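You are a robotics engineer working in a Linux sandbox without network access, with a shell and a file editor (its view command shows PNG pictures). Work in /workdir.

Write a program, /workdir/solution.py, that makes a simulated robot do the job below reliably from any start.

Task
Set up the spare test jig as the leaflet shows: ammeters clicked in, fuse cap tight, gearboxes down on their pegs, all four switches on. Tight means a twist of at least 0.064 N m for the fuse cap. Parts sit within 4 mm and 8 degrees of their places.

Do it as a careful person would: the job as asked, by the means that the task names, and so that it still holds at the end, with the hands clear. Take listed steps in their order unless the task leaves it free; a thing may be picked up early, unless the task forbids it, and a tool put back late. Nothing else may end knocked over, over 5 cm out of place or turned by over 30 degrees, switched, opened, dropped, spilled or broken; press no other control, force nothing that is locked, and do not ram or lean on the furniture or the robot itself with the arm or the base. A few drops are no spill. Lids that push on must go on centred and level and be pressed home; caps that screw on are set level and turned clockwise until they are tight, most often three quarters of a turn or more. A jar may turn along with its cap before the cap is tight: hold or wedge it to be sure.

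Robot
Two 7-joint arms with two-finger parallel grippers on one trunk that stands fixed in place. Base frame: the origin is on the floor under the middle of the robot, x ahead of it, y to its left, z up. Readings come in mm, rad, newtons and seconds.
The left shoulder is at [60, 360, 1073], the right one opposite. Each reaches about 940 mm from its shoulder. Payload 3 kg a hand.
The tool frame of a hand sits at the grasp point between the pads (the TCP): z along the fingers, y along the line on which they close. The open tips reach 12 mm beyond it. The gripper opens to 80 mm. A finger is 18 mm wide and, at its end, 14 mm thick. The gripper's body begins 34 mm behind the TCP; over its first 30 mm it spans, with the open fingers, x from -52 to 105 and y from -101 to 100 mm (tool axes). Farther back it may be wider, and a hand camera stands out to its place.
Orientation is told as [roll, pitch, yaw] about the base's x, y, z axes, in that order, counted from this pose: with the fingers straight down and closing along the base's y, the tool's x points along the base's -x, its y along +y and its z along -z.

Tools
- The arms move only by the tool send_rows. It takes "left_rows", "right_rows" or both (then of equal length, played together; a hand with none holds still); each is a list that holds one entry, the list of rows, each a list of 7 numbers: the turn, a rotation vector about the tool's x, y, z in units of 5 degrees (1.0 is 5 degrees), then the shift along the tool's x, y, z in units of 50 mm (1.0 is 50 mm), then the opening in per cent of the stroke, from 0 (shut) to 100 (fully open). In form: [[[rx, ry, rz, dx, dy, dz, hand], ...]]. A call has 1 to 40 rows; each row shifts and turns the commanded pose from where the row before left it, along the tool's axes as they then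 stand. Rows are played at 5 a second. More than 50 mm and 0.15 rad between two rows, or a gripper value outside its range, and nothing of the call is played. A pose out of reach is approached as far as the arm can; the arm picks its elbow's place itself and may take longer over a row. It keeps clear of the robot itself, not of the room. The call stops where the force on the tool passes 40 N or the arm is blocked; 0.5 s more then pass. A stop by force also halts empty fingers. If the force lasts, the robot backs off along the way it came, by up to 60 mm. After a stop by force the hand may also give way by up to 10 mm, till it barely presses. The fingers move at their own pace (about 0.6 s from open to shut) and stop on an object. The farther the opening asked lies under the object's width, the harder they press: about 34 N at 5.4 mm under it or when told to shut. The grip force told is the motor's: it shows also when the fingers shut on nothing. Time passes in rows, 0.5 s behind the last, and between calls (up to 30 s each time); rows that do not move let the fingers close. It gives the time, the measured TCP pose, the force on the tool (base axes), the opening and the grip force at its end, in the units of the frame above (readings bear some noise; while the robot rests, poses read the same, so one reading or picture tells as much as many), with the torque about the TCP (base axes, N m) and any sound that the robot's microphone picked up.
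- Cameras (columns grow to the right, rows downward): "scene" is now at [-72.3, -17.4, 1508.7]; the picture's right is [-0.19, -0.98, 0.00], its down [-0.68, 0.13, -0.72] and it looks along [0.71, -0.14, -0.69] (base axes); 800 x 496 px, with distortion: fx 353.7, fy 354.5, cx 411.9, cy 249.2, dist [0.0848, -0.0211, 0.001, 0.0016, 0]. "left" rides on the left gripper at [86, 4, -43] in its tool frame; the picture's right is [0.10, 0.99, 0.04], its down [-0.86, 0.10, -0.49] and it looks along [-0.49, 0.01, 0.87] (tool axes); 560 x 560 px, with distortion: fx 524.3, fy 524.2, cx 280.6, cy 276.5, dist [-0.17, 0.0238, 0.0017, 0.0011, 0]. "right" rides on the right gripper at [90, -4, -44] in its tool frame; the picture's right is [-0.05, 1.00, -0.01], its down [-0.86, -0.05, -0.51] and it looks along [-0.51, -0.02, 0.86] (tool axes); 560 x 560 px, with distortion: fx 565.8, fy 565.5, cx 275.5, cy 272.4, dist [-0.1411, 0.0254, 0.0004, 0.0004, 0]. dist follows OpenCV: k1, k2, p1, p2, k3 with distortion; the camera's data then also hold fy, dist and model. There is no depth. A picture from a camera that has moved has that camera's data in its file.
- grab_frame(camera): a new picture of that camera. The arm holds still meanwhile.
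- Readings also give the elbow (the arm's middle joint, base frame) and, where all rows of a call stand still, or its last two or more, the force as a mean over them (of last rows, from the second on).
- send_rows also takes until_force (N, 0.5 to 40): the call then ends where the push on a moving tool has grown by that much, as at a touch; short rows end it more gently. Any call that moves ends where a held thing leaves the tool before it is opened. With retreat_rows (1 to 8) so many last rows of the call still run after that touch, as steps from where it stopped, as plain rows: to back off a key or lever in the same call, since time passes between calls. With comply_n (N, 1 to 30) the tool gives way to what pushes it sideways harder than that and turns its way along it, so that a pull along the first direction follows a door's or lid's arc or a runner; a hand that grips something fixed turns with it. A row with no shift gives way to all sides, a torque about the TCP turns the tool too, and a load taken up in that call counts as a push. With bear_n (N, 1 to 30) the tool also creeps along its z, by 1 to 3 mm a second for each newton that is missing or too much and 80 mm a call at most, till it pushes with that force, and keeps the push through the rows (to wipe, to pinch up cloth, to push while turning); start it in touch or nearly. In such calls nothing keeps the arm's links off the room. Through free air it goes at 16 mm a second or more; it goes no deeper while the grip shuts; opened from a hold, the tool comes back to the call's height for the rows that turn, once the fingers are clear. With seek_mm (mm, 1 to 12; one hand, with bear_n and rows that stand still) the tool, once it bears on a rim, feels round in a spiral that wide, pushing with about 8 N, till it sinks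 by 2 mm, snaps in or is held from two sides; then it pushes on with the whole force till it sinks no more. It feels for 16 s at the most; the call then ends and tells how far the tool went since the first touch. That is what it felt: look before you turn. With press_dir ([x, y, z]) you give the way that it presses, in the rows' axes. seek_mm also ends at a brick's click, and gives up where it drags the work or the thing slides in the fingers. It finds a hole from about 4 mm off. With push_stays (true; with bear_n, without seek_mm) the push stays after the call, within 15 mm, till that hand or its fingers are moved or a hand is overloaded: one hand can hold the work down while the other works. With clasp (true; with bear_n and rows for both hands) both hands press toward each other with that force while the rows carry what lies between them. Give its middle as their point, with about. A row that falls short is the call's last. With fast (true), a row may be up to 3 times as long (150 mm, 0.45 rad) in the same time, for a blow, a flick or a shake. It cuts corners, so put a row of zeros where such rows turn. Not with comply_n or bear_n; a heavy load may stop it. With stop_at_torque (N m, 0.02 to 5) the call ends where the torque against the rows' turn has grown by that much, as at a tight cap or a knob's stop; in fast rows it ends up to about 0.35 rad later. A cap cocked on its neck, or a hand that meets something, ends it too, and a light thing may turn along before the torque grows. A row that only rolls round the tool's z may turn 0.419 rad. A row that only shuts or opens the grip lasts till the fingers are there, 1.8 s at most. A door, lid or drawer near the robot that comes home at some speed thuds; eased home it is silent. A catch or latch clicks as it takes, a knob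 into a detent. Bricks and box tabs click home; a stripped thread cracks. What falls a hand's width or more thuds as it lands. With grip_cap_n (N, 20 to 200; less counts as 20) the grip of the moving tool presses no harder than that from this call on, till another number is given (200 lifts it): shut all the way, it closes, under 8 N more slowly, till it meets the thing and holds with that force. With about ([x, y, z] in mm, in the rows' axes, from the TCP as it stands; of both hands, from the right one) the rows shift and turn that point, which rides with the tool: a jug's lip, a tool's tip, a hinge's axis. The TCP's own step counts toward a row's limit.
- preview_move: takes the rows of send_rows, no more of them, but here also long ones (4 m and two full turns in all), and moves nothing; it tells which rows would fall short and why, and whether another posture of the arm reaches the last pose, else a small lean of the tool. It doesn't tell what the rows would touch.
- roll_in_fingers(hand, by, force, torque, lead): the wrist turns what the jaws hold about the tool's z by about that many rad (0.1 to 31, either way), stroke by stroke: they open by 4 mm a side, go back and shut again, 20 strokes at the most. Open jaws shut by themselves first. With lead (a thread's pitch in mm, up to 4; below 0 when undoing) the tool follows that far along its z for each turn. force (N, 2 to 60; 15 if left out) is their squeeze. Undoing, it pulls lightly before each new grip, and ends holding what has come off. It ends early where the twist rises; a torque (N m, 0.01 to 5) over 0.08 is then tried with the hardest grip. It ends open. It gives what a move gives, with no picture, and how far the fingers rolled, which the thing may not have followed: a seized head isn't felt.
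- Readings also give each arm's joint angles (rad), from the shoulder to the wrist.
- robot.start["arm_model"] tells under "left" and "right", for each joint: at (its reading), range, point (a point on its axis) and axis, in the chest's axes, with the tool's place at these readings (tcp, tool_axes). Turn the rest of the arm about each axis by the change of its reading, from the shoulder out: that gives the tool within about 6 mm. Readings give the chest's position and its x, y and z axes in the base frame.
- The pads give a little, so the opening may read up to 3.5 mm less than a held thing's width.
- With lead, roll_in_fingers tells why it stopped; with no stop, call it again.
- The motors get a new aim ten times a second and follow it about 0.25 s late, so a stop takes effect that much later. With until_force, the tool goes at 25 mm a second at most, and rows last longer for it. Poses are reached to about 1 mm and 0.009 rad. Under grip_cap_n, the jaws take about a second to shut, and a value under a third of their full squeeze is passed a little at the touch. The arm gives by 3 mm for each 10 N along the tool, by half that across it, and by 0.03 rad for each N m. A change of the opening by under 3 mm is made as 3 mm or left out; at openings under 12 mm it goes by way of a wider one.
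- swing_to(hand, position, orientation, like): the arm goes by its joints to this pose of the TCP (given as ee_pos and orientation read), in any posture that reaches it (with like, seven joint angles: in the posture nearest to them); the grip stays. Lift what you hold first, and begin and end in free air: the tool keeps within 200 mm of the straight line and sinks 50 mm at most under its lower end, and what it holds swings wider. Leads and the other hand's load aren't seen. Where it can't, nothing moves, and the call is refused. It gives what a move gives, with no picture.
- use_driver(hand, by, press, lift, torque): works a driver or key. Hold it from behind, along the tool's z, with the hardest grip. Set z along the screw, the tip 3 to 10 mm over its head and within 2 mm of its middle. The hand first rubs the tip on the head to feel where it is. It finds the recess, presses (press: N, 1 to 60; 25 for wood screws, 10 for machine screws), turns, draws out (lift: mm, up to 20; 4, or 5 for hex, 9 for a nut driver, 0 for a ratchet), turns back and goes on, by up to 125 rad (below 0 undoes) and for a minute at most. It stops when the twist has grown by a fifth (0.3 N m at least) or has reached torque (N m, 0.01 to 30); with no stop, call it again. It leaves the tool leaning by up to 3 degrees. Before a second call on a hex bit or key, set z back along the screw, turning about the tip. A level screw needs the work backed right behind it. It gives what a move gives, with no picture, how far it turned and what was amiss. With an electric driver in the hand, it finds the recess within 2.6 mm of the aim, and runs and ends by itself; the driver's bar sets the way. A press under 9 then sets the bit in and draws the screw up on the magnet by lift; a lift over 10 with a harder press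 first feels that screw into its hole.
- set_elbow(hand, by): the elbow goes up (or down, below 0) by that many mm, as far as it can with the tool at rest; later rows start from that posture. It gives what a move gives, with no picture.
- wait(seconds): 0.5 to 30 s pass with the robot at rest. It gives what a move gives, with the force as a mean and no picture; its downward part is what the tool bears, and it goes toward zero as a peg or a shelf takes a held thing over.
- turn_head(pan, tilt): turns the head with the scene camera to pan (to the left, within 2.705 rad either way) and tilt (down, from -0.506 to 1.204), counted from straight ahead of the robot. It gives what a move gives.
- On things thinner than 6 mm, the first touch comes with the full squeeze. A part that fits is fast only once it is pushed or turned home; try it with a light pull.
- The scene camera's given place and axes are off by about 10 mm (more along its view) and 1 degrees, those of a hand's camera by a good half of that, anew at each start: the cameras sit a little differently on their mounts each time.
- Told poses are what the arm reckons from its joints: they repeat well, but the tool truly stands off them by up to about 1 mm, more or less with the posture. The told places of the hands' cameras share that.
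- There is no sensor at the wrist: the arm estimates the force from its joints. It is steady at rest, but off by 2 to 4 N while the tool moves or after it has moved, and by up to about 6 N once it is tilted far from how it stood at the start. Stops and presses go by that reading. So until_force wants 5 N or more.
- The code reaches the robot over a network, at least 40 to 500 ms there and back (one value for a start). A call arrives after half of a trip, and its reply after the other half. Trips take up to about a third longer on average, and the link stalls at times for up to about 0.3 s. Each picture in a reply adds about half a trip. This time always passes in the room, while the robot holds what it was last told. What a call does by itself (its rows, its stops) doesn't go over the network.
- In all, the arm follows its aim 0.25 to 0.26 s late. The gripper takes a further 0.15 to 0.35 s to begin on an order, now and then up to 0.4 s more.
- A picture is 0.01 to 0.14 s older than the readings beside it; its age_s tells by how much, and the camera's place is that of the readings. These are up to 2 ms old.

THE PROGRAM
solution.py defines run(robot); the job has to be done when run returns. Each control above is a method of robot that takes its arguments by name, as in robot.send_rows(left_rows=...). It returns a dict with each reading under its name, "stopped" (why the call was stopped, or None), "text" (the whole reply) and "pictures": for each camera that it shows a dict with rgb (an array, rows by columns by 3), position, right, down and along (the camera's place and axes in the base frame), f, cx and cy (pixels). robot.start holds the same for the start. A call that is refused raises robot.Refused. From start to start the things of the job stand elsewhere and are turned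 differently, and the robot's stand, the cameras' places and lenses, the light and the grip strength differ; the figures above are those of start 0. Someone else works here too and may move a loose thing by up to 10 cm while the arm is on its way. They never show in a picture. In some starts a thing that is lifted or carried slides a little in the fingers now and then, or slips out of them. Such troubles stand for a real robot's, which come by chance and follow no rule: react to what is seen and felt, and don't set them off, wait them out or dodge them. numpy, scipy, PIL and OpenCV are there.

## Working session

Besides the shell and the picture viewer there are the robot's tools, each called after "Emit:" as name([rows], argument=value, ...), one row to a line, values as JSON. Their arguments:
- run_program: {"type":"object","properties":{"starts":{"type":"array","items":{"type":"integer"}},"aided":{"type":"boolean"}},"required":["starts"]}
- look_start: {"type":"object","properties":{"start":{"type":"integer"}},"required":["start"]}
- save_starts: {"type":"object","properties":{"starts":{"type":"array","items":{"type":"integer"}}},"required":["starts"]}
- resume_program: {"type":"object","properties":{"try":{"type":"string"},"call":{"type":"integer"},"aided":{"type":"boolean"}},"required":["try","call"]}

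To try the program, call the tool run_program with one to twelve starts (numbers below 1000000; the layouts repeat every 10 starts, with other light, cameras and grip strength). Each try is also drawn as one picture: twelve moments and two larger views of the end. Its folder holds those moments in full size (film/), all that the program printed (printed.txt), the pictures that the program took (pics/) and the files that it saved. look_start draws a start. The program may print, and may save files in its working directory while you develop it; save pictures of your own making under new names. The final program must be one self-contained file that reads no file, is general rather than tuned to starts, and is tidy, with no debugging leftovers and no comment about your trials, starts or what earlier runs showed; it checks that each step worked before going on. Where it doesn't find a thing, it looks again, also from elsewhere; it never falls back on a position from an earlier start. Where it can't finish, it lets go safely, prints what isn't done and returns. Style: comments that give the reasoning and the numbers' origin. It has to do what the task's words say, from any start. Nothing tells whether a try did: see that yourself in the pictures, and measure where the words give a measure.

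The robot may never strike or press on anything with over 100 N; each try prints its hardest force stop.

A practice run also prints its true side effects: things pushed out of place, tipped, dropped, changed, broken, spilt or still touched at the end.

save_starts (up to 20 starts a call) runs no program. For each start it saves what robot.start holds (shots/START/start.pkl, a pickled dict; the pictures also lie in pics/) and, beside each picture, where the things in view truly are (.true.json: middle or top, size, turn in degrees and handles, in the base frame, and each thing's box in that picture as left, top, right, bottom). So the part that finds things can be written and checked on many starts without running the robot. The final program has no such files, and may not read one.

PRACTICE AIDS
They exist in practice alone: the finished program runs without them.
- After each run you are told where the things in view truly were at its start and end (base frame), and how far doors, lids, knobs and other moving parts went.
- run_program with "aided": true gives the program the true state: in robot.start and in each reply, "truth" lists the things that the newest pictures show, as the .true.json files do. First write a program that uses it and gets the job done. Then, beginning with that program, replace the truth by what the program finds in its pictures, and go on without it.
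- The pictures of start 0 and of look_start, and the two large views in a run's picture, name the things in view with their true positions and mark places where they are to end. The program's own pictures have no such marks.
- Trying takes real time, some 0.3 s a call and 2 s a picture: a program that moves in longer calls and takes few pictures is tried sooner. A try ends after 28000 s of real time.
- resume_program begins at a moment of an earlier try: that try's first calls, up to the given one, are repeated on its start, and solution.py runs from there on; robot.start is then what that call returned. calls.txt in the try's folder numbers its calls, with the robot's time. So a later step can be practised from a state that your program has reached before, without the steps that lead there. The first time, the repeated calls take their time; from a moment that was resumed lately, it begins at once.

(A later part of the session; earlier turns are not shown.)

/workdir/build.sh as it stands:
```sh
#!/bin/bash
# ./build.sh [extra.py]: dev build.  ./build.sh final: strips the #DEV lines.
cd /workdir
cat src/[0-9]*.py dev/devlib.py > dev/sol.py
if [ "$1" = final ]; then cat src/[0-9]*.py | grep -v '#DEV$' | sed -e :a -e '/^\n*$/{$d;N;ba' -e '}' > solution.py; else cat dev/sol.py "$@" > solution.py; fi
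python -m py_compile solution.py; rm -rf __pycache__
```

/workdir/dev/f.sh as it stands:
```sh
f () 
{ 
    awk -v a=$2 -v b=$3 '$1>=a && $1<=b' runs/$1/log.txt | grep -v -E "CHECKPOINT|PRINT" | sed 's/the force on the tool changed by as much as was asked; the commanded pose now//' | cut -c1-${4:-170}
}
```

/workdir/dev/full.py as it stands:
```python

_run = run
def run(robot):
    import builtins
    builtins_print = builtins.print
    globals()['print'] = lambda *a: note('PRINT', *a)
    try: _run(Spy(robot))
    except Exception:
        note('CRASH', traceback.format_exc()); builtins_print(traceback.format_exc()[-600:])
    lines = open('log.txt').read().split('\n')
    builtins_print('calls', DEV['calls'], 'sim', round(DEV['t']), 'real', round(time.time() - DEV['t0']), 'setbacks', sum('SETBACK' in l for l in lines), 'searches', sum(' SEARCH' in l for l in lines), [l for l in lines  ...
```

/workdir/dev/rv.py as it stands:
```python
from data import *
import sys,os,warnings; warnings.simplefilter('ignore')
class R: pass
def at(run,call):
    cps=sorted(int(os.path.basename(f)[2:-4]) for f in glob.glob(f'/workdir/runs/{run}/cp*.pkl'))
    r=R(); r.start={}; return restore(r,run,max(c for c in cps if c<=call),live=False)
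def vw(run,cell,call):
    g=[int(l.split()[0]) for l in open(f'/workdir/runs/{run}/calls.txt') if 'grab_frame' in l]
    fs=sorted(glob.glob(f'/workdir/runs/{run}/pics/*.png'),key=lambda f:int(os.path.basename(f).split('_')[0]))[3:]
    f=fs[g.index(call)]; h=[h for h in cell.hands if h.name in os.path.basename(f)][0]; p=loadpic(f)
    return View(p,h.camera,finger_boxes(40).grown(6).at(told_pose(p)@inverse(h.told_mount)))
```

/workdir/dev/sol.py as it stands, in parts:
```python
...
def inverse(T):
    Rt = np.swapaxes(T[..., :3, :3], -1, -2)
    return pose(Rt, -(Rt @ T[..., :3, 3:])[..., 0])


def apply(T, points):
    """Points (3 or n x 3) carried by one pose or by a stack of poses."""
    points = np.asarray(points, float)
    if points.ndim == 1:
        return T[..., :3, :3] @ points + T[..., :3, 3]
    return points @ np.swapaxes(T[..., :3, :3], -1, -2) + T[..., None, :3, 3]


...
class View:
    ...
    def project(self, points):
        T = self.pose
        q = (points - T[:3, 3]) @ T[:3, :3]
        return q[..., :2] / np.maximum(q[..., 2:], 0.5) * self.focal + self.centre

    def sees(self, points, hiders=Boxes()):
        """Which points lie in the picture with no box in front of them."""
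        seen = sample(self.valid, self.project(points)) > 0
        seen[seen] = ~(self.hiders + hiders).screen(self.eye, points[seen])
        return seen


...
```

View /workdir/runs/037_start143/film.png

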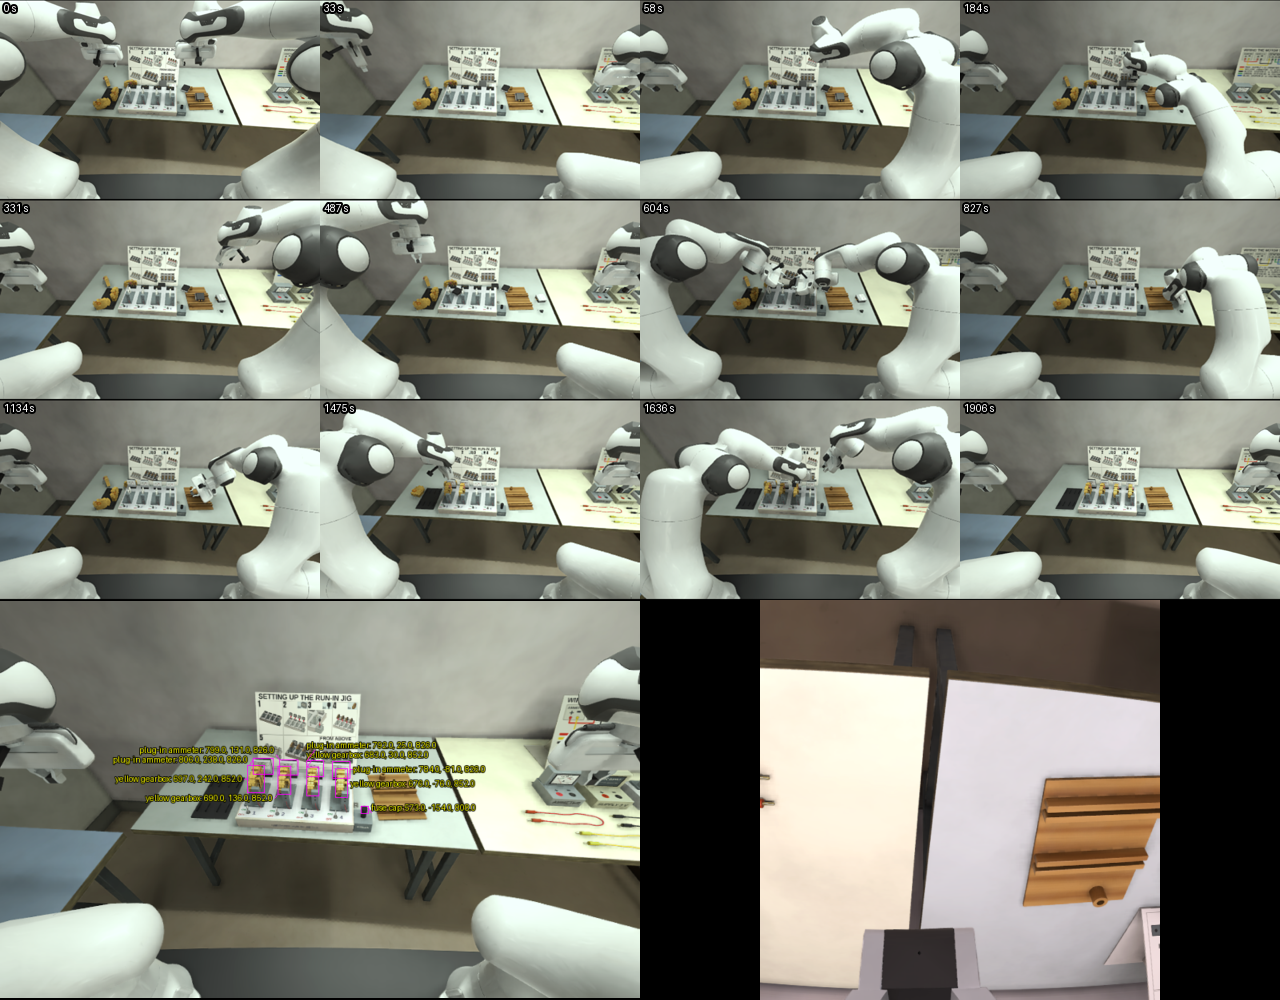

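```bash
cd /workdir && ./build.sh dev/full.py
```

```text
(no output)
```

Emit:
run_program(starts=[142,144,145,146,147,148,150,153])

```text
start 142: the program ran to its end; ended at 1171 s after 656 calls; force stops 0; side effects: none; picture: runs/038_start142/film.png
truly, at the start (base frame, mm): yellow gearbox middle [714.0, 625.0, 781.0], turned 126.0 degrees; yellow gearbox middle [773.0, 427.0, 788.0], turned 15.0 degrees; yellow gearbox middle [915.0, 399.0, 781.0], turned -5.0 degrees; yellow gearbox middle [913.0, 602.0, 781.0], turned -133.0 degrees; plug-in ammeter middle [666.0, -154.0, 779.0], turned 135.0 degrees; plug-in ammeter middle [526.0, -235.0, 755.0], turned -112.0 degrees; plug-in ammeter middle [680.0, -105.0, 758.0], turned -167.0 degrees; plug-in ammeter middle [775.0, -352.0, 758.0], turned 87.0 degrees; fuse cap middle [547.0, -77.0, 751.0], turned 89.0 degrees; spare jig first switch middle [620.0, 333.0, 807.0], turned to -0.0 degrees (shut 0.0, open 32.0); spare jig fourth switch middle [589.0, 19.0, 807.0], turned to -0.0 degrees (shut 0.0, open 32.0); spare jig second switch middle [610.0, 229.0, 807.0], turned to -0.0 degrees (shut 0.0, open 32.0); spare jig third switch middle [600.0, 124.0, 807.0], turned to -0.0 degrees (shut 0.0, open 32.0); meter holder middle [697.0, -228.0, 756.0], turned -96.0 degrees; gearbox holder middle [758.0, 468.0, 747.0], turned -100.0 degrees
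truly, at the end (base frame, mm): yellow gearbox middle [728.0, 308.0, 855.0], turned -95.0 degrees; yellow gearbox middle [708.0, 97.0, 855.0], turned -95.0 degrees; yellow gearbox middle [719.0, 202.0, 855.0], turned -95.0 degrees; yellow gearbox middle [698.0, -7.0, 855.0], turned -96.0 degrees; plug-in ammeter middle [826.0, 195.0, 829.0], turned -95.0 degrees; plug-in ammeter middle [836.0, 300.0, 829.0], turned -95.0 degrees; plug-in ammeter middle [805.0, -14.0, 829.0], turned -95.0 degrees; plug-in ammeter middle [815.0, 90.0, 829.0], turned -95.0 degrees; fuse cap middle [595.0, -80.0, 811.0], turned -75.0 degrees
truly, parts that move: spare jig first switch turns from 0 (shut) to 32 (open) degrees: -0 at the start, -0 to 32 on the way, 32 at the end; spare jig fourth switch turns from 0 (shut) to 32 (open) degrees: -0 at the start, -0 to 32 on the way, 32 at the end; spare jig second switch turns from 0 (shut) to 32 (open) degrees: -0 at the start, -0 to 32 on the way, 32 at the end; spare jig third switch turns from 0 (shut) to 32 (open) degrees: -0 at the start, -0 to 32 on the way, 32 at the end
calls 654 sim 1171 real 1142 setbacks 3 searches 1 []

start 144: the program ran to its end; ended at 1204 s after 637 calls; force stops 0; side effects: none; picture: runs/038_start144/film.png
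truly, at the start (base frame, mm): yellow gearbox middle [566.0, 461.0, 774.0], turned 83.0 degrees; yellow gearbox middle [578.0, 290.0, 780.0], turned -80.0 degrees; yellow gearbox middle [879.0, 330.0, 774.0], turned 145.0 degrees; yellow gearbox middle [613.0, 243.0, 778.0], turned -82.0 degrees; plug-in ammeter middle [847.0, -249.0, 756.0], turned 150.0 degrees; plug-in ammeter middle [738.0, -483.0, 750.0], turned 97.0 degrees; plug-in ammeter middle [596.0, -323.0, 747.0], turned -63.0 degrees; plug-in ammeter middle [866.0, -466.0, 753.0], turned -100.0 degrees; fuse cap middle [760.0, -383.0, 749.0], turned -16.0 degrees; spare jig first switch middle [553.0, 182.0, 801.0], turned to -0.0 degrees (shut 0.0, open 32.0); spare jig second switch middle [565.0, 75.0, 801.0], turned to -0.0 degrees (shut 0.0, open 32.0); spare jig fourth switch middle [591.0, -140.0, 801.0], turned to -0.0 degrees (shut 0.0, open 32.0); spare jig third switch middle [578.0, -33.0, 801.0], turned to -0.0 degrees (shut 0.0, open 32.0); gearbox holder middle [662.0, 349.0, 738.0], turned -80.0 degrees
truly, at the end (base frame, mm): yellow gearbox middle [680.0, 72.0, 850.0], turned -83.0 degrees; yellow gearbox middle [693.0, -36.0, 850.0], turned -83.0 degrees; yellow gearbox middle [704.0, -142.0, 850.0], turned -83.0 degrees; yellow gearbox middle [667.0, 180.0, 850.0], turned -84.0 degrees; plug-in ammeter middle [814.0, -126.0, 823.0], turned -83.0 degrees; plug-in ammeter middle [789.0, 88.0, 823.0], turned -83.0 degrees; plug-in ammeter middle [776.0, 195.0, 823.0], turned -83.0 degrees; plug-in ammeter middle [802.0, -19.0, 823.0], turned -83.0 degrees; fuse cap middle [618.0, -239.0, 804.0], turned -98.0 degrees
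truly, parts that move: spare jig first switch turns from 0 (shut) to 32 (open) degrees: -0 at the start, -0 to 32 on the way, 32 at the end; spare jig second switch turns from 0 (shut) to 32 (open) degrees: -0 at the start, -0 to 32 on the way, 32 at the end; spare jig fourth switch turns from 0 (shut) to 32 (open) degrees: -0 at the start, -0 to 32 on the way, 32 at the end; spare jig third switch turns from 0 (shut) to 32 (open) degrees: -0 at the start, -0 to 32 on the way, 32 at the end
calls 633 sim 1204 real 1178 setbacks 0 searches 0 []

start 145: the program ran to its end; ended at 1279 s after 706 calls; force stops 0; side effects: none; picture: runs/038_start145/film.png
truly, at the start (base frame, mm): yellow gearbox middle [694.0, 229.0, 784.0], turned 8.0 degrees; yellow gearbox middle [640.0, 66.0, 784.0], turned 29.0 degrees; yellow gearbox middle [888.0, -63.0, 784.0], turned 115.0 degrees; yellow gearbox middle [844.0, 248.0, 784.0], turned 56.0 degrees; plug-in ammeter middle [832.0, -568.0, 764.0], turned -120.0 degrees; plug-in ammeter middle [762.0, -717.0, 764.0], turned 148.0 degrees; plug-in ammeter middle [814.0, -664.0, 764.0], turned 172.0 degrees; plug-in ammeter middle [655.0, -681.0, 768.0], turned 90.0 degrees; fuse cap middle [501.0, -585.0, 757.0], turned 7.0 degrees; spare jig first switch middle [620.0, -52.0, 807.0], turned to -0.0 degrees (shut 0.0, open 32.0); spare jig fourth switch middle [559.0, -324.0, 807.0], turned to -0.0 degrees (shut 0.0, open 32.0); spare jig third switch middle [579.0, -233.0, 807.0], turned to -0.0 degrees (shut 0.0, open 32.0); gearbox holder middle [810.0, 106.0, 755.0], turned -97.0 degrees; meter holder middle [685.0, -606.0, 762.0], turned -97.0 degrees
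truly, at the end (base frame, mm): yellow gearbox middle [714.0, -87.0, 850.0], turned -103.0 degrees; yellow gearbox middle [652.0, -358.0, 850.0], turned -103.0 degrees; yellow gearbox middle [673.0, -268.0, 850.0], turned -103.0 degrees; yellow gearbox middle [693.0, -177.0, 850.0], turned -103.0 degrees; plug-in ammeter middle [806.0, -105.0, 827.0], turned -102.0 degrees; plug-in ammeter middle [786.0, -196.0, 827.0], turned -102.0 degrees; plug-in ammeter middle [765.0, -287.0, 827.0], turned -104.0 degrees; plug-in ammeter middle [744.0, -378.0, 827.0], turned -103.0 degrees; fuse cap middle [552.0, -412.0, 811.0], turned -93.0 degrees; spare jig fourth switch middle [565.0, -325.0, 807.0], turned to 32.0 degrees (shut 0.0, open 32.0)
truly, parts that move: spare jig first switch turns from 0 (shut) to 32 (open) degrees: -0 at the start, -0 to 32 on the way, 32 at the end; spare jig fourth switch turns from 0 (shut) to 32 (open) degrees: -0 at the start, -0 to 32 on the way, 32 at the end; spare jig third switch turns from 0 (shut) to 32 (open) degrees: -0 at the start, -0 to 32 on the way, 32 at the end; spare jig second switch turns from 0 (shut) to 32 (open) degrees: -0 at the start, -0 to 32 on the way, 32 at the end
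calls 704 sim 1279 real 1216 setbacks 2 searches 0 []

start 146: the program ran to its end; ended at 1315 s after 637 calls; force stops 0; side effects: none; picture: runs/038_start146/film.png
truly, at the start (base frame, mm): yellow gearbox middle [750.0, 416.0, 778.0], turned -8.0 degrees; yellow gearbox middle [663.0, 369.0, 771.0], turned 138.0 degrees; yellow gearbox middle [918.0, 421.0, 771.0], turned -101.0 degrees; yellow gearbox middle [710.0, 634.0, 771.0], turned 178.0 degrees; plug-in ammeter middle [788.0, -398.0, 747.0], turned -2.0 degrees; plug-in ammeter middle [641.0, -349.0, 747.0], turned 176.0 degrees; plug-in ammeter middle [930.0, -328.0, 751.0], turned -150.0 degrees; plug-in ammeter middle [664.0, -417.0, 747.0], turned 46.0 degrees; fuse cap middle [917.0, -252.0, 744.0], turned -2.0 degrees; spare jig first switch middle [622.0, 281.0, 794.0], turned to -0.0 degrees (shut 0.0, open 32.0); spare jig second switch middle [627.0, 188.0, 794.0], turned to -0.0 degrees (shut 0.0, open 32.0); spare jig fourth switch middle [637.0, 2.0, 794.0], turned to -0.0 degrees (shut 0.0, open 32.0); spare jig third switch middle [632.0, 95.0, 794.0], turned to -0.0 degrees (shut 0.0, open 32.0); meter holder middle [784.0, -277.0, 748.0], turned -77.0 degrees
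truly, at the end (base frame, mm): yellow gearbox middle [723.0, 272.0, 837.0], turned -86.0 degrees; yellow gearbox middle [732.0, 87.0, 837.0], turned -87.0 degrees; yellow gearbox middle [737.0, -7.0, 837.0], turned -88.0 degrees; yellow gearbox middle [727.0, 180.0, 837.0], turned -86.0 degrees; plug-in ammeter middle [821.0, 187.0, 814.0], turned -87.0 degrees; plug-in ammeter middle [826.0, 93.0, 814.0], turned -87.0 degrees; plug-in ammeter middle [830.0, 0.0, 814.0], turned -87.0 degrees; plug-in ammeter middle [816.0, 280.0, 814.0], turned -87.0 degrees; fuse cap middle [654.0, -85.0, 797.0], turned -45.0 degrees
truly, parts that move: spare jig first switch turns from 0 (shut) to 32 (open) degrees: -0 at the start, -0 to 32 on the way, 32 at the end; spare jig second switch turns from 0 (shut) to 32 (open) degrees: -0 at the start, -0 to 32 on the way, 32 at the end; spare jig fourth switch turns from 0 (shut) to 32 (open) degrees: -0 at the start, -0 to 32 on the way, 32 at the end; spare jig third switch turns from 0 (shut) to 32 (open) degrees: -0 at the start, -0 to 32 on the way, 32 at the end
calls 632 sim 1315 real 1098 setbacks 1 searches 0 []

start 147: the program ran to its end; ended at 1767 s after 858 calls; force stops 0; side effects: none; picture: runs/038_start147/film.png
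truly, at the start (base frame, mm): yellow gearbox middle [743.0, 420.0, 771.0], turned 6.0 degrees; yellow gearbox middle [580.0, 202.0, 771.0], turned 29.0 degrees; yellow gearbox middle [925.0, 320.0, 777.0], turned 75.0 degrees; yellow gearbox middle [856.0, 67.0, 771.0], turned -6.0 degrees; plug-in ammeter middle [595.0, -556.0, 749.0], turned 126.0 degrees; plug-in ammeter middle [716.0, -551.0, 751.0], turned 24.0 degrees; plug-in ammeter middle [674.0, -312.0, 749.0], turned -108.0 degrees; plug-in ammeter middle [788.0, -377.0, 750.0], turned 38.0 degrees; fuse cap middle [915.0, -432.0, 742.0], turned 45.0 degrees; spare jig fourth switch middle [558.0, -192.0, 796.0], turned to -0.0 degrees (shut 0.0, open 32.0); spare jig first switch middle [589.0, 109.0, 796.0], turned to -0.0 degrees (shut 0.0, open 32.0); spare jig second switch middle [579.0, 8.0, 796.0], turned to -0.0 degrees (shut 0.0, open 32.0); meter holder middle [639.0, -447.0, 747.0], turned -96.0 degrees; spare jig third switch middle [568.0, -92.0, 796.0], turned to -0.0 degrees (shut 0.0, open 32.0)
truly, at the end (base frame, mm): yellow gearbox middle [674.0, -117.0, 842.0], turned -97.0 degrees; yellow gearbox middle [691.0, 83.0, 842.0], turned -95.0 degrees; yellow gearbox middle [663.0, -218.0, 842.0], turned -96.0 degrees; yellow gearbox middle [683.0, -18.0, 842.0], turned -96.0 degrees; plug-in ammeter middle [796.0, 75.0, 817.0], turned -96.0 degrees; plug-in ammeter middle [785.0, -25.0, 817.0], turned -96.0 degrees; plug-in ammeter middle [775.0, -125.0, 817.0], turned -96.0 degrees; plug-in ammeter middle [764.0, -225.0, 817.0], turned -96.0 degrees; fuse cap middle [563.0, -288.0, 799.0], turned 138.0 degrees
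truly, parts that move: spare jig fourth switch turns from 0 (shut) to 32 (open) degrees: -0 at the start, -0 to 32 on the way, 32 at the end; spare jig first switch turns from 0 (shut) to 32 (open) degrees: -0 at the start, -0 to 32 on the way, 32 at the end; spare jig second switch turns from 0 (shut) to 32 (open) degrees: -0 at the start, -0 to 32 on the way, 32 at the end; spare jig third switch turns from 0 (shut) to 32 (open) degrees: -0 at the start, -0 to 32 on the way, 32 at the end
calls 856 sim 1767 real 1742 setbacks 5 searches 2 []

start 148: the program ran to its end; ended at 1244 s after 634 calls; force stops 0; side effects: none; picture: runs/038_start148/film.png
truly, at the start (base frame, mm): yellow gearbox middle [790.0, 478.0, 786.0], turned -85.0 degrees; yellow gearbox middle [700.0, 333.0, 786.0], turned 105.0 degrees; yellow gearbox middle [922.0, 461.0, 786.0], turned 18.0 degrees; yellow gearbox middle [940.0, 250.0, 786.0], turned -101.0 degrees; plug-in ammeter middle [678.0, -466.0, 759.0], turned 76.0 degrees; plug-in ammeter middle [664.0, -316.0, 777.0], turned -173.0 degrees; plug-in ammeter middle [791.0, -399.0, 765.0], turned 129.0 degrees; plug-in ammeter middle [876.0, -295.0, 763.0], turned 121.0 degrees; fuse cap middle [626.0, -444.0, 764.0], turned -115.0 degrees; spare jig first switch middle [682.0, 237.0, 813.0], turned to -0.0 degrees (shut 0.0, open 32.0); spare jig second switch middle [660.0, 131.0, 813.0], turned to -0.0 degrees (shut 0.0, open 32.0); spare jig fourth switch middle [616.0, -81.0, 813.0], turned to -0.0 degrees (shut 0.0, open 32.0); spare jig third switch middle [638.0, 25.0, 813.0], turned to -0.0 degrees (shut 0.0, open 32.0); meter holder middle [705.0, -338.0, 760.0], turned -103.0 degrees
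truly, at the end (base frame, mm): yellow gearbox middle [747.0, -14.0, 862.0], turned -102.0 degrees; yellow gearbox middle [769.0, 93.0, 862.0], turned -101.0 degrees; yellow gearbox middle [725.0, -120.0, 862.0], turned -102.0 degrees; yellow gearbox middle [792.0, 199.0, 862.0], turned -103.0 degrees; plug-in ammeter middle [899.0, 179.0, 836.0], turned -101.0 degrees; plug-in ammeter middle [833.0, -139.0, 836.0], turned -102.0 degrees; plug-in ammeter middle [877.0, 73.0, 836.0], turned -102.0 degrees; plug-in ammeter middle [855.0, -33.0, 836.0], turned -102.0 degrees; fuse cap middle [610.0, -183.0, 817.0], turned 0.0 degrees
truly, parts that move: spare jig first switch turns from 0 (shut) to 32 (open) degrees: -0 at the start, -0 to 32 on the way, 32 at the end; spare jig second switch turns from 0 (shut) to 32 (open) degrees: -0 at the start, -0 to 32 on the way, 32 at the end; spare jig fourth switch turns from 0 (shut) to 32 (open) degrees: -0 at the start, -0 to 32 on the way, 32 at the end; spare jig third switch turns from 0 (shut) to 32 (open) degrees: -0 at the start, -0 to 32 on the way, 32 at the end
calls 628 sim 1244 real 1183 setbacks 0 searches 0 []

start 150: the program ran to its end; ended at 1344 s after 681 calls; force stops 0; side effects: none; picture: runs/038_start150/film.png
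truly, at the start (base frame, mm): yellow gearbox middle [750.0, 218.0, 781.0], turned -119.0 degrees; yellow gearbox middle [774.0, 51.0, 775.0], turned 77.0 degrees; yellow gearbox middle [897.0, 95.0, 781.0], turned -100.0 degrees; yellow gearbox middle [872.0, 258.0, 775.0], turned 30.0 degrees; plug-in ammeter middle [698.0, -716.0, 750.0], turned 81.0 degrees; plug-in ammeter middle [564.0, -665.0, 750.0], turned -173.0 degrees; plug-in ammeter middle [692.0, -411.0, 753.0], turned -100.0 degrees; plug-in ammeter middle [494.0, -526.0, 750.0], turned -23.0 degrees; fuse cap middle [675.0, -472.0, 752.0], turned 13.0 degrees; spare jig fourth switch middle [585.0, -278.0, 799.0], turned to -0.0 degrees (shut 0.0, open 32.0); spare jig first switch middle [652.0, 11.0, 799.0], turned to -0.0 degrees (shut 0.0, open 32.0); spare jig third switch middle [607.0, -182.0, 799.0], turned to -0.0 degrees (shut 0.0, open 32.0); spare jig second switch middle [630.0, -85.0, 799.0], turned to -0.0 degrees (shut 0.0, open 32.0); gearbox holder middle [804.0, 145.0, 743.0], turned -119.0 degrees
truly, at the end (base frame, mm): yellow gearbox middle [750.0, -27.0, 844.0], turned -103.0 degrees; yellow gearbox middle [685.0, -315.0, 844.0], turned -103.0 degrees; yellow gearbox middle [706.0, -219.0, 844.0], turned -104.0 degrees; yellow gearbox middle [727.0, -123.0, 844.0], turned -104.0 degrees; plug-in ammeter middle [849.0, -47.0, 820.0], turned -103.0 degrees; plug-in ammeter middle [782.0, -336.0, 820.0], turned -104.0 degrees; plug-in ammeter middle [827.0, -143.0, 820.0], turned -103.0 degrees; plug-in ammeter middle [804.0, -240.0, 820.0], turned -104.0 degrees; fuse cap middle [578.0, -372.0, 803.0], turned 55.0 degrees
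truly, parts that move: spare jig fourth switch turns from 0 (shut) to 32 (open) degrees: -0 at the start, -0 to 32 on the way, 32 at the end; spare jig first switch turns from 0 (shut) to 32 (open) degrees: -0 at the start, -0 to 32 on the way, 32 at the end; spare jig third switch turns from 0 (shut) to 32 (open) degrees: -0 at the start, -0 to 32 on the way, 32 at the end; spare jig second switch turns from 0 (shut) to 32 (open) degrees: -0 at the start, -0 to 32 on the way, 32 at the end
calls 681 sim 1344 real 1282 setbacks 0 searches 0 []

start 153: the program ran to its end; ended at 1784 s after 846 calls; force stops 0; side effects: none; picture: runs/038_start153/film.png
truly, at the start (base frame, mm): yellow gearbox middle [733.0, 372.0, 784.0], turned 86.0 degrees; yellow gearbox middle [622.0, 433.0, 784.0], turned 25.0 degrees; yellow gearbox middle [907.0, 488.0, 779.0], turned 117.0 degrees; yellow gearbox middle [856.0, 265.0, 778.0], turned -171.0 degrees; plug-in ammeter middle [706.0, -317.0, 765.0], turned 92.0 degrees; plug-in ammeter middle [849.0, -98.0, 751.0], turned 172.0 degrees; plug-in ammeter middle [871.0, -20.0, 762.0], turned 86.0 degrees; plug-in ammeter middle [826.0, -225.0, 757.0], turned 151.0 degrees; fuse cap middle [585.0, -442.0, 747.0], turned 62.0 degrees; spare jig second switch middle [579.0, 159.0, 804.0], turned to -0.0 degrees (shut 0.0, open 32.0); spare jig first switch middle [587.0, 266.0, 804.0], turned to -0.0 degrees (shut 0.0, open 32.0); spare jig third switch middle [572.0, 53.0, 804.0], turned to -0.0 degrees (shut 0.0, open 32.0); spare jig fourth switch middle [565.0, -53.0, 804.0], turned to -0.0 degrees (shut 0.0, open 32.0); meter holder middle [731.0, -305.0, 752.0], turned -88.0 degrees; gearbox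 holder middle [724.0, 417.0, 743.0], turned -94.0 degrees
truly, at the end (base frame, mm): yellow gearbox middle [733.0, 372.0, 784.0], turned 86.0 degrees; yellow gearbox middle [622.0, 433.0, 784.0], turned 25.0 degrees; yellow gearbox middle [907.0, 488.0, 779.0], turned 117.0 degrees; yellow gearbox middle [856.0, 265.0, 778.0], turned -171.0 degrees; plug-in ammeter middle [806.0, 238.0, 826.0], turned -93.0 degrees; plug-in ammeter middle [792.0, 25.0, 826.0], turned -94.0 degrees; plug-in ammeter middle [784.0, -81.0, 826.0], turned -94.0 degrees; plug-in ammeter middle [799.0, 131.0, 826.0], turned -94.0 degrees; fuse cap middle [508.0, -545.0, 739.0], turned -91.0 degrees
truly, parts that move: spare jig second switch turns from 0 (shut) to 32 (open) degrees: -0 at the start, -0 to -0 on the way, -0 at the end; spare jig first switch turns from 0 (shut) to 32 (open) degrees: -0 at the start, -0 to -0 on the way, -0 at the end; spare jig third switch turns from 0 (shut) to 32 (open) degrees: -0 at the start, -0 to -0 on the way, -0 at the end; spare jig fourth switch turns from 0 (shut) to 32 (open) degrees: -0 at the start, -0 to -0 on the way, -0 at the end
calls 843 sim 1784 real 2340 setbacks 6 searches 10 ['842 1775s PRINT Giving up: no way was found to seat every fuse cap. Not done: screwing the fuse cap tight, setting the gearboxes on their pegs, checking the parts over, switching on.']
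```

```bash
cd /workdir; grep -E "fuse cap|SHOVE|SETBACK|SEARCH|PUT DOWN" runs/038_start153/log.txt | grep -v PRINT | cut -c1-200 | head -70; for s in 142 145 146 147; do echo == $s; grep -E "SETBACK|SEARCH" runs/038_start$s/log.txt | cut -c1-150; done
```

```text
45 65s   seed fuse cap [540. 36.] 1.429 0.918
59 147s SETBACK the ammeter slipped out of the fingers
59 147s SEARCH 
102 231s   review fuse cap [533. 43. 11.] 0.981 1.458
116 306s PUT DOWN [532.19 145.66 14.27] [ 0. -1. 0.] 21.5 [32.05 32.05 32.05]
134 402s SHOVE ammeter [ 92. 301. 25.] right 38.1 [-7.76 28.98 -0. ] False 80.0 [ 0.34 0.18 -0.92]
146 481s SHOVE ammeter [ 84. 285. 17.] right 32.8 [ 0. -120. 0.] True 80.0 [ 0.21 0.52 -0.83]
254 692s   review fuse cap [534. 43. 10.] 1.020 0.543
266 712s SETBACK the ammeter slipped out of the fingers
266 712s SEARCH 
308 762s   review fuse cap [533. 43. 10.] 0.138 3.2
308 762s   seed fuse cap [-240. 472.] 0.790 0.098
308 762s   seed fuse cap [-240. 460.] 0.716 0.162
308 762s   seed fuse cap [176. 256.] 0.623 0.404
308 762s   seed fuse cap [-224. 232.] 0.608 0.359
308 762s   seed fuse cap [-220. 296.] 0.603 0.553
308 762s   seed fuse cap [-232. 288.] 0.569 0.554
308 762s   seed fuse cap [-252. 472.] 0.565 0.286
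308 762s   seed fuse cap [160. 312.] 0.497 0.369
308 762s   seed fuse cap [468. 0.] 0.485 0.560
308 762s   seed fuse cap [-208. 300.] 0.452 0.544
308 762s   seed fuse cap [-224. 220.] 0.406 0.338
308 762s   seed fuse cap [220. 52.] 0.405 0.228
308 762s   seed fuse cap [-64. 240.] 0.604 0
308 762s   seed fuse cap [-76. 240.] 0.521 0.410
308 762s   seed fuse cap [-164. 240.] 0.501 0.413
308 762s   seed fuse cap [-160. 40.] 0.494 0.348
308 762s   seed fuse cap [156. 44.] 0.485 0.496
308 762s   seed fuse cap [52. 40.] 0.472 0.483
308 762s   seed fuse cap [236. 12.] 0.471 0.511
308 762s   seed fuse cap [-196. 212.] 0.450 0.412
308 762s   seed fuse cap [-144. 204.] 0.441 0.349
308 762s   seed fuse cap [ 32. 204.] 0.438 0.414
308 762s   seed fuse cap [-36. 200.] 0.425 0.298
308 762s   seed fuse cap [-148. 136.] 0.422 0.343
315 798s   seed fuse cap [-240. 468.] 0.630 0.330
315 798s   seed fuse cap [-240. 456.] 0.622 0.339
315 798s   seed fuse cap [120. 292.] 0.598 0
315 798s   seed fuse cap [120. 280.] 0.545 0
315 798s   seed fuse cap [-220. 296.] 0.524 0.351
315 798s   seed fuse cap [-252. 468.] 0.518 0.324
315 798s   seed fuse cap [-380. 292.] 0.463 0
315 798s   seed fuse cap [-252. 456.] 0.461 0.325
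315 798s   seed fuse cap [-224. 376.] 0.450 0.341
315 798s   seed fuse cap [116. 304.] 0.450 0
315 798s   seed fuse cap [-168. 296.] 0.437 0.394
315 798s   seed fuse cap [-208. 296.] 0.426 0.366
315 798s   seed fuse cap [-132. 156.] 0.983 0
315 798s   seed fuse cap [-80. 240.] 0.803 0.433
315 798s   seed fuse cap [-32. 156.] 0.790 0
315 798s   seed fuse cap [-196. 216.] 0.615 0.419
315 798s   seed fuse cap [ 68. 156.] 0.501 0
315 798s   seed fuse cap [-68. 236.] 0.499 0.396
315 798s   seed fuse cap [-92. 236.] 0.450 0.466
315 798s   seed fuse cap [-180. 148.] 0.446 0.465
315 798s   seed fuse cap [-132. 144.] 0.436 0
315 798s   seed fuse cap [-196. 228.] 0.434 0.403
315 798s   seed fuse cap [-44. 156.] 0.347 0
315 798s   seed fuse cap [-120. 152.] 0.322 0
321 816s   seed fuse cap [120. 300.] 0.767 0
321 816s   seed fuse cap [132. 308.] 0.627 0
321 816s   seed fuse cap [-240. 464.] 0.551 0.328
321 816s   seed fuse cap [-240. 476.] 0.545 0.334
321 816s   seed fuse cap [124. 284.] 0.527 0
321 816s   seed fuse cap [-220. 292.] 0.522 0.358
321 816s   seed fuse cap [-236. 452.] 0.473 0.329
321 816s   seed fuse cap [-208. 296.] 0.439 0.357
321 816s   seed fuse cap [-224. 376.] 0.422 0.349
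321 816s   seed fuse cap [-172. 296.] 0.401 0.386
321 816s   seed fuse cap [136. 288.] 0.399 0
== 142
49 97s SETBACK no way to get at the ammeter
53 103s SETBACK no way to get at the ammeter
166 294s SETBACK the ammeter slipped out of the fingers
166 294s SEARCH 
== 145
94 198s SETBACK the fingers met something on the way in
154 302s SETBACK the ammeter isn't where it was
== 146
145 291s SETBACK the ammeter isn't where it was
== 147
285 538s SETBACK the fuse cap didn't go into its seat
453 880s SETBACK the gearbox slipped out of the fingers
453 880s SEARCH 
556 1121s SETBACK the gearbox slipped out of the fingers
556 1121s SEARCH 
656 1338s SETBACK the gearbox has slid too far for this handover
720 1476s SETBACK the fingers didn't get the gearbox properly
```

View /workdir/runs/038_start153/film.png

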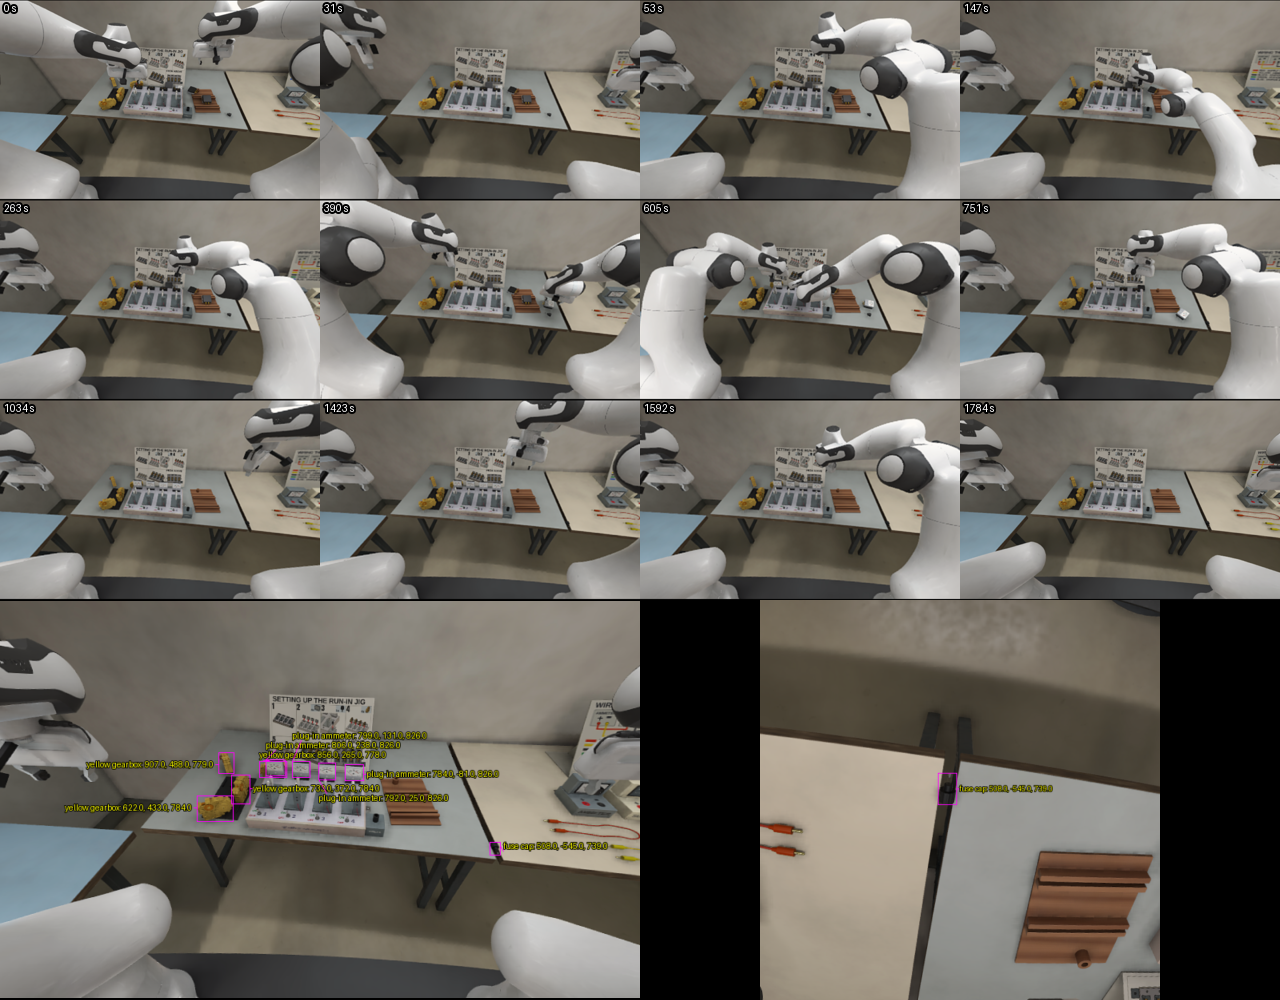

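```bash
cd /workdir && . dev/f.sh; f 038_start153 254 266 200; echo; f 038_start142 45 62 150 | grep -v "seed fuse"; echo; f 038_start147 270 300 170; cd dev; cat t_parts.py | head -40; cat > t_gap.py <<'E'
from rv import *
run='038_start153'
cell=at(run,840)
p=np.array([508,-545,739.]); print(apply(inverse(cell.jig.T),p))
g=[int(l.split()[0]) for l in open(f'/workdir/runs/{run}/calls.txt') if 'grab_frame' in l]
ims=[]
for c in [c for c in g if 380<c<520]:
    try: v=vw(run,cell,c)
    except Exception as e: continue
    if v.sees(p[None])[0]:
        u=v.project(p).astype(int); im=np.pad(v.rgb,((60,60),(60,60),(0,0)))[u[1]:u[1]+120,u[0]:u[0]+120]
        im=cv2.resize(im[::-1,::-1],(240,240),interpolation=cv2.INTER_CUBIC); cv2.putText(im,str(c),(3,20),0,0.6,(255,0,0),1); ims.append(im)
print(len(ims)); cv2.imwrite('../pics/m.png',np.hstack(ims[:5])[:,:,::-1])
E
python t_gap.py
```

```text
254 692s   review ammeter [555. 140. 16.] 0.985 1.035
254 692s   review fuse cap [534. 43. 10.] 1.020 0.543
254 692s PICK ammeter [554. 140. 15.] right 8.1 2.9 [[ 1. 0. 0. ] [ 0. 0.87 0.5 ] [ 0. -6.39 11.71]] 68.2 78.2
257 695s   last look 0.981 140.7 0.580
259 699s   reach None [-0.91 -0.56 0.59] 0.168 [ 1.5 -0.1 0.7]
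263 703s   shut 68.2 68.2 43.1 [0.5 0. 0. ]
263 703s   lift [0. 0. 0.] [ 0. 0. 65.] [-0.35 -0.35 -0.35 -0.35 -0.35 6.15 10. 10. 10. 10. 10. 10. ] -101.1
264 706s options [inf inf] 7.5
264 706s   meeting [285.42 60. 150.63] 8.6
264 706s HANDOVER to left [[ 1. 0. 0. ] [ 0. 0.34 -0.94] [ 0. -0.53 48.98]] 68.2
265 711s     > swing_to ['hand' 'position' 'orientation' 'like'] stopped (right hand): the held thing left the tool; the commanded pose is now the measured one 
266 712s SETBACK the ammeter slipped out of the fingers
266 712s SEARCH 

45 60s jig [606.91 163.53 739.76] 1.050 [0.88 0.92 0.87 0.95 0.86 0.93 0.86 0.94] [ 2 4 5 3 12 15 14 13]
45 60s jig [606.82 163.65 739.97] 1.050
45 60s   seed gearbox [-264. 280.] 1.464 0.725
45 60s   seed gearbox [-288. 132.] 1.292 0.629
45 60s   seed gearbox [-468. 264.] 1.238 0.773
45 60s   seed gearbox [-468. 64.] 1.146 0.705
45 60s   seed ammeter [492. 224.] 1.307 0.892
45 60s   seed ammeter [-272. 440.] 0.801 0.315
45 60s   seed ammeter [316. 100.] 0.800 0.788
45 60s   seed ammeter [236. 84.] 0.833 0.494
45 60s   seed ammeter [252. 112.] 0.817 0.487
45 60s   seed ammeter [-276. 464.] 0.714 0.352
45 60s   seed ammeter [140. 336.] 0.708 0.242
45 60s   seed ammeter [388. -24.] 0.647 0.830
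45 60s   seed ammeter [228. 108.] 0.643 0.307
45 60s   seed ammeter [264. 92.] 0.622 0.681
49 97s   review ammeter [310. 90. 39.] 0.935 0.562
49 97s SETBACK no way to get at the ammeter
53 103s   review ammeter [310. 90. 39.] 0.937 0.157
53 103s SETBACK no way to get at the ammeter
57 110s   review ammeter [310. 90. 39.] 0.844 0.844
57 110s   review ammeter [404. -42. 15.] 0.985 1.507
57 110s PICK ammeter [404. -42. 13.] right 7.0 2.1 [[-1. 0. 0. ] [ 0. -0.94 0.34] [ 0. 5.25 11.55]] 67.2 77.2
60 116s   last look 0.941 136.6 0.294
62 120s   reach None [ 0.48 -0.48 0.54] 0.293 [-0.1 -1.2 -0.6]

275 518s   load 2 0.771 1.136
277 524s     > send_rows ['until_force'] stopped in row 10 (right hand):  
277 524s   lowered [0.17 0.11 0.33] [ 0. -3.3 -7.8]
279 524s   load 1 0.355 0.662
279 524s     searched 0.431 0.611 20.1
279 524s     searched 0.431 0.674 20.1
284 531s   load 2 0.367 0.450
284 531s     searched 0.529 0.634 23.3
284 531s     searched 0.529 0.608 23.3
284 531s   in [-2.28 8.87 -1.21] 22.6
285 538s SETBACK the fuse cap didn't go into its seat
285 538s options [inf] inf
285 538s PUT DOWN [518.88 153.48 13.87] [ 0.62 0.74 -0.26] 20.9 [33.73 30.63 36.96]
287 550s     > send_rows ['until_force'] stopped in row 15 (right hand):  
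295 565s   review fuse cap [522. 155. 20.] 0.316 10.9
295 565s     searched 0.908 23.5
295 565s PICK fuse cap [504. 153. 10.] right 12.3 7.6 [[-1. 0. 0. ] [ 0. -1. 0. ] [ 0. 7.04 9.05]] 20.8 30.8
298 575s   last look 1.000 43.2 0.130
300 580s   reach None [0.08 0.88 0.77] 0.627 [ 0.5 -0.4 2.4]
from data import *
import sys,warnings; warnings.simplefilter('ignore')
for L in map(int,sys.argv[1:]):
    jig,views=calibrated(L); tr=truth(L); views=views[1:]; t=time.time()
    lf,ho,ty=pickle.load(open(f'flat{L}.pkl','rb'))
    kinds=[K(jig.scale) for K in (Gearbox,Ammeter,Cap)]; print(L,'kinds',round(time.time()-t,1))
    known=jig.boxes+lf+ho; out=[]
    spots=apply(jig.T,np.stack(grid(Plan.XS,Plan.YS,[3]),1))
    def under(b): return b.screen(jig.point(0,100,1e6),spots).reshape(len(Plan.XS),-1)
    for kind,name in zip(kinds,('yellow gearbox','plug-in ammeter','fuse cap')):
        allowed=np.ones((len(Plan.XS),len(Plan.YS)),np.float32); allowed[:,Plan.YS<-72]=-1
        allowed[under((ho if kind is kinds[0] else ty).grown(6))]=-0.1
        log=[]; t=time.time(); found=find_parts(kind,kind.count,jig,views,known,allowed,log)
        print('  ',name,len(found),'tries',len(log),round(time.time()-t,1),end=': ')
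        for p,m,T,sure,ch,gap in log:
            d=min([norm(apply(T,kind.centre)-x['centre']) for x in tr[name]]) if sure else -1
            if d<30 or sure>0.48: print('[m%.2f s%.2f e%.1f]'%(m,sure,d),end=' ')
            if any(T is f for f in found): out.append((kinds.index(kind),T,[views.index(v)+1 for v in ch]))
        print()
        for T in found: known+=kind.boxes.at(T)
    pickle.dump(out,open(f'parts{L}.pkl','wb'))
[640.76 -26.59   3.1 ]
4
```

View /workdir/pics/m.png

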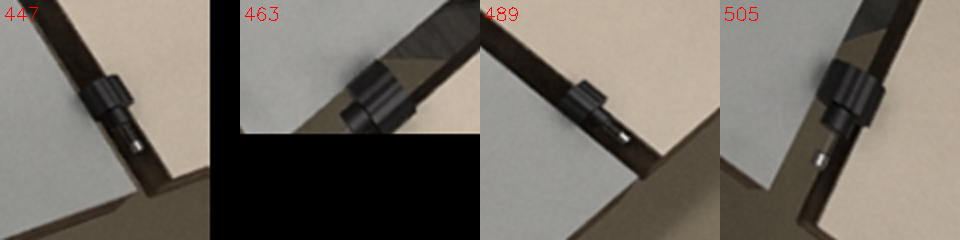

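```bash
cd /workdir && python - <<'E'
import glob,re,collections
rows=collections.defaultdict(list)
for f in sorted(glob.glob('runs/03[1-8]_*/log.txt')):
    L=open(f).read().split('\n'); kind=None; cur=None
    for i,l in enumerate(L):
        w=l.split()
        if len(w)<3: continue
        if w[2]=='SEAT': kind=w[3]
        if w[2]=='lowered': cur=[' '.join(w[3:]).split(']')[0]+']']
        elif cur is not None and w[2] in('load','searched'): cur.append(w[2][0]+' '+' '.join(w[3:]))
        elif cur is not None and w[2]=='in':
            first=float(cur[1].split()[2]) if len(cur)>1 else -1
            rows[kind].append(first)
            if first<0.45 or float(w[-1])>3.4:
                nxt=[x for x in L[i+1:i+14] if 'SETBACK' in x or 'SEATED' in x]
                print(f[5:17],w[0],kind,'|'.join(cur),'-> in',w[-1], nxt[0].split(' ',2)[2][:40] if nxt else '')
            cur=None
import numpy as np
for k,v in rows.items(): print(k,len(v),np.percentile(v,[0,10,50,90]).round(2))
E
```

```text
031_start118 292 fuse [0.32 0.52 1.39]|l 1 0.503 1.047|s 0.760 0.711 29.3|l 2 0.564 1.160|s 0.564 0.635 1.160|s 0.564 0.643 1.160 -> in 28.9 SETBACK the fuse cap didn't go into its 
032_start117 288 fuse [-1.34 -0.78 2.96]|l 1 0.532 0.629|s 0.739 0.645 6.2|l 2 0.490 2.8|s 0.490 0.618 2.8|s 0.656 0.674 8.6 -> in 5.8 SETBACK the fuse cap didn't go into its 
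032_start117 337 fuse [-0.39 -0.68 3.18]|l 1 0.753 0.801|l 2 0.559 0.620|s 0.559 0.519 0.620|s 0.559 0.534 0.620 -> in 3.5 SETBACK the fuse cap didn't go into its 
032_start120 470 fuse [ 1.78 -2.17 0.5 ]|l 1 0.585 1.798|s 0.585 0.515 1.798|s 0.585 0.466 1.798|l 2 0.589 1.285|s 0.752 0.712 13.1 -> in 13.1 SETBACK the fuse cap didn't go into its 
032_start120 777 gearbox [-1.21 4.86 28.93]|l 1 0.289 4.5|s 0.697 0.698 12.6|l 2 0.683 3.6|s 0.683 0.649 3.6 -> in 33.5 SETBACK the gearbox didn't go into its s
032_start120 838 gearbox [-0.16 0.4 0.15]|l 1 0.437 1.291|s 0.437 0.389 1.291|s 0.437 0.444 1.291|l 2 0.585 0.910|s 0.597 0.628 1.670|s 0.597 0.614 1.670 -> in 1.665   SEATED gearbox 2 2 0.635 [-0.48 2.3 -0
035_start7/l 344 ammeter [-1.59 -0.57 1.02]|l 1 0.455 0.992|s 0.533 0.646 14.1|s 0.533 0.495 14.1|l 2 0.545 4.5|s 0.564 0.443 3.9|s 0.564 0.457 3.9 -> in 14.0 SETBACK the ammeter didn't go into its s
035_start7/l 366 ammeter [-0.3 -0.81 1.47]|l 1 0.502 2.6|s 0.508 0.583 18.0|s 0.508 0.528 18.0|l 2 0.565 4.8|s 0.565 0.395 4.8|s 0.565 0.503 4.8 -> in 19.0 SETBACK the ammeter didn't go into its s
035_start7/l 386 ammeter [-1.59 -0.77 0.68]|l 1 0.413 1.261|s 0.492 0.581 68.0|s 0.492 0.501 68.0|l 2 0.709 2.2 -> in 2.2   SEATED ammeter 1 2 0.652 [-0.5 -2.55 -
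035_start9/l 388 ammeter [ 0.05 -0.1 1. ]|l 1 0.374 1.923|s 0.374 0.580 1.923|s 0.374 0.475 1.923|l 2 0.597 0.330|s 0.597 0.484 0.330|s 0.597 0.490 0.330 -> in 1.257   SEATED ammeter 1 2 0.528 [0.9 0.95 0.0
036_start122 181 ammeter [-0.37 0.22 0.83]|l 1 0.381 3.5|s 0.421 0.531 9.0|s 0.421 0.549 9.0|l 2 0.602 0.349|s 0.602 0.546 0.349 -> in 1.267   SEATED ammeter 2 2 0.578 [-0.88 0.55 -
038_start142 145 ammeter [-0.24 0.32 1.84]|l 1 0.390 0.838|s 0.390 0.408 0.838|s 0.390 0.427 0.838|l 2 0.599 0.545|s 0.599 0.403 0.545|s 0.599 0.436 0.545 -> in 2.0   SEATED ammeter 1 2 0.648 [0.68 0.57 1.
038_start147 284 fuse [0.17 0.11 0.33]|l 1 0.355 0.662|s 0.431 0.611 20.1|s 0.431 0.674 20.1|l 2 0.367 0.450|s 0.529 0.634 23.3|s 0.529 0.608 23.3 -> in 22.6 SETBACK the fuse cap didn't go into its 
ammeter 140 [0.37 0.6  0.75 0.89]
fuse 31 [0.36 0.56 0.73 0.8 ]
gearbox 102 [0.29 0.56 0.66 0.74]
```

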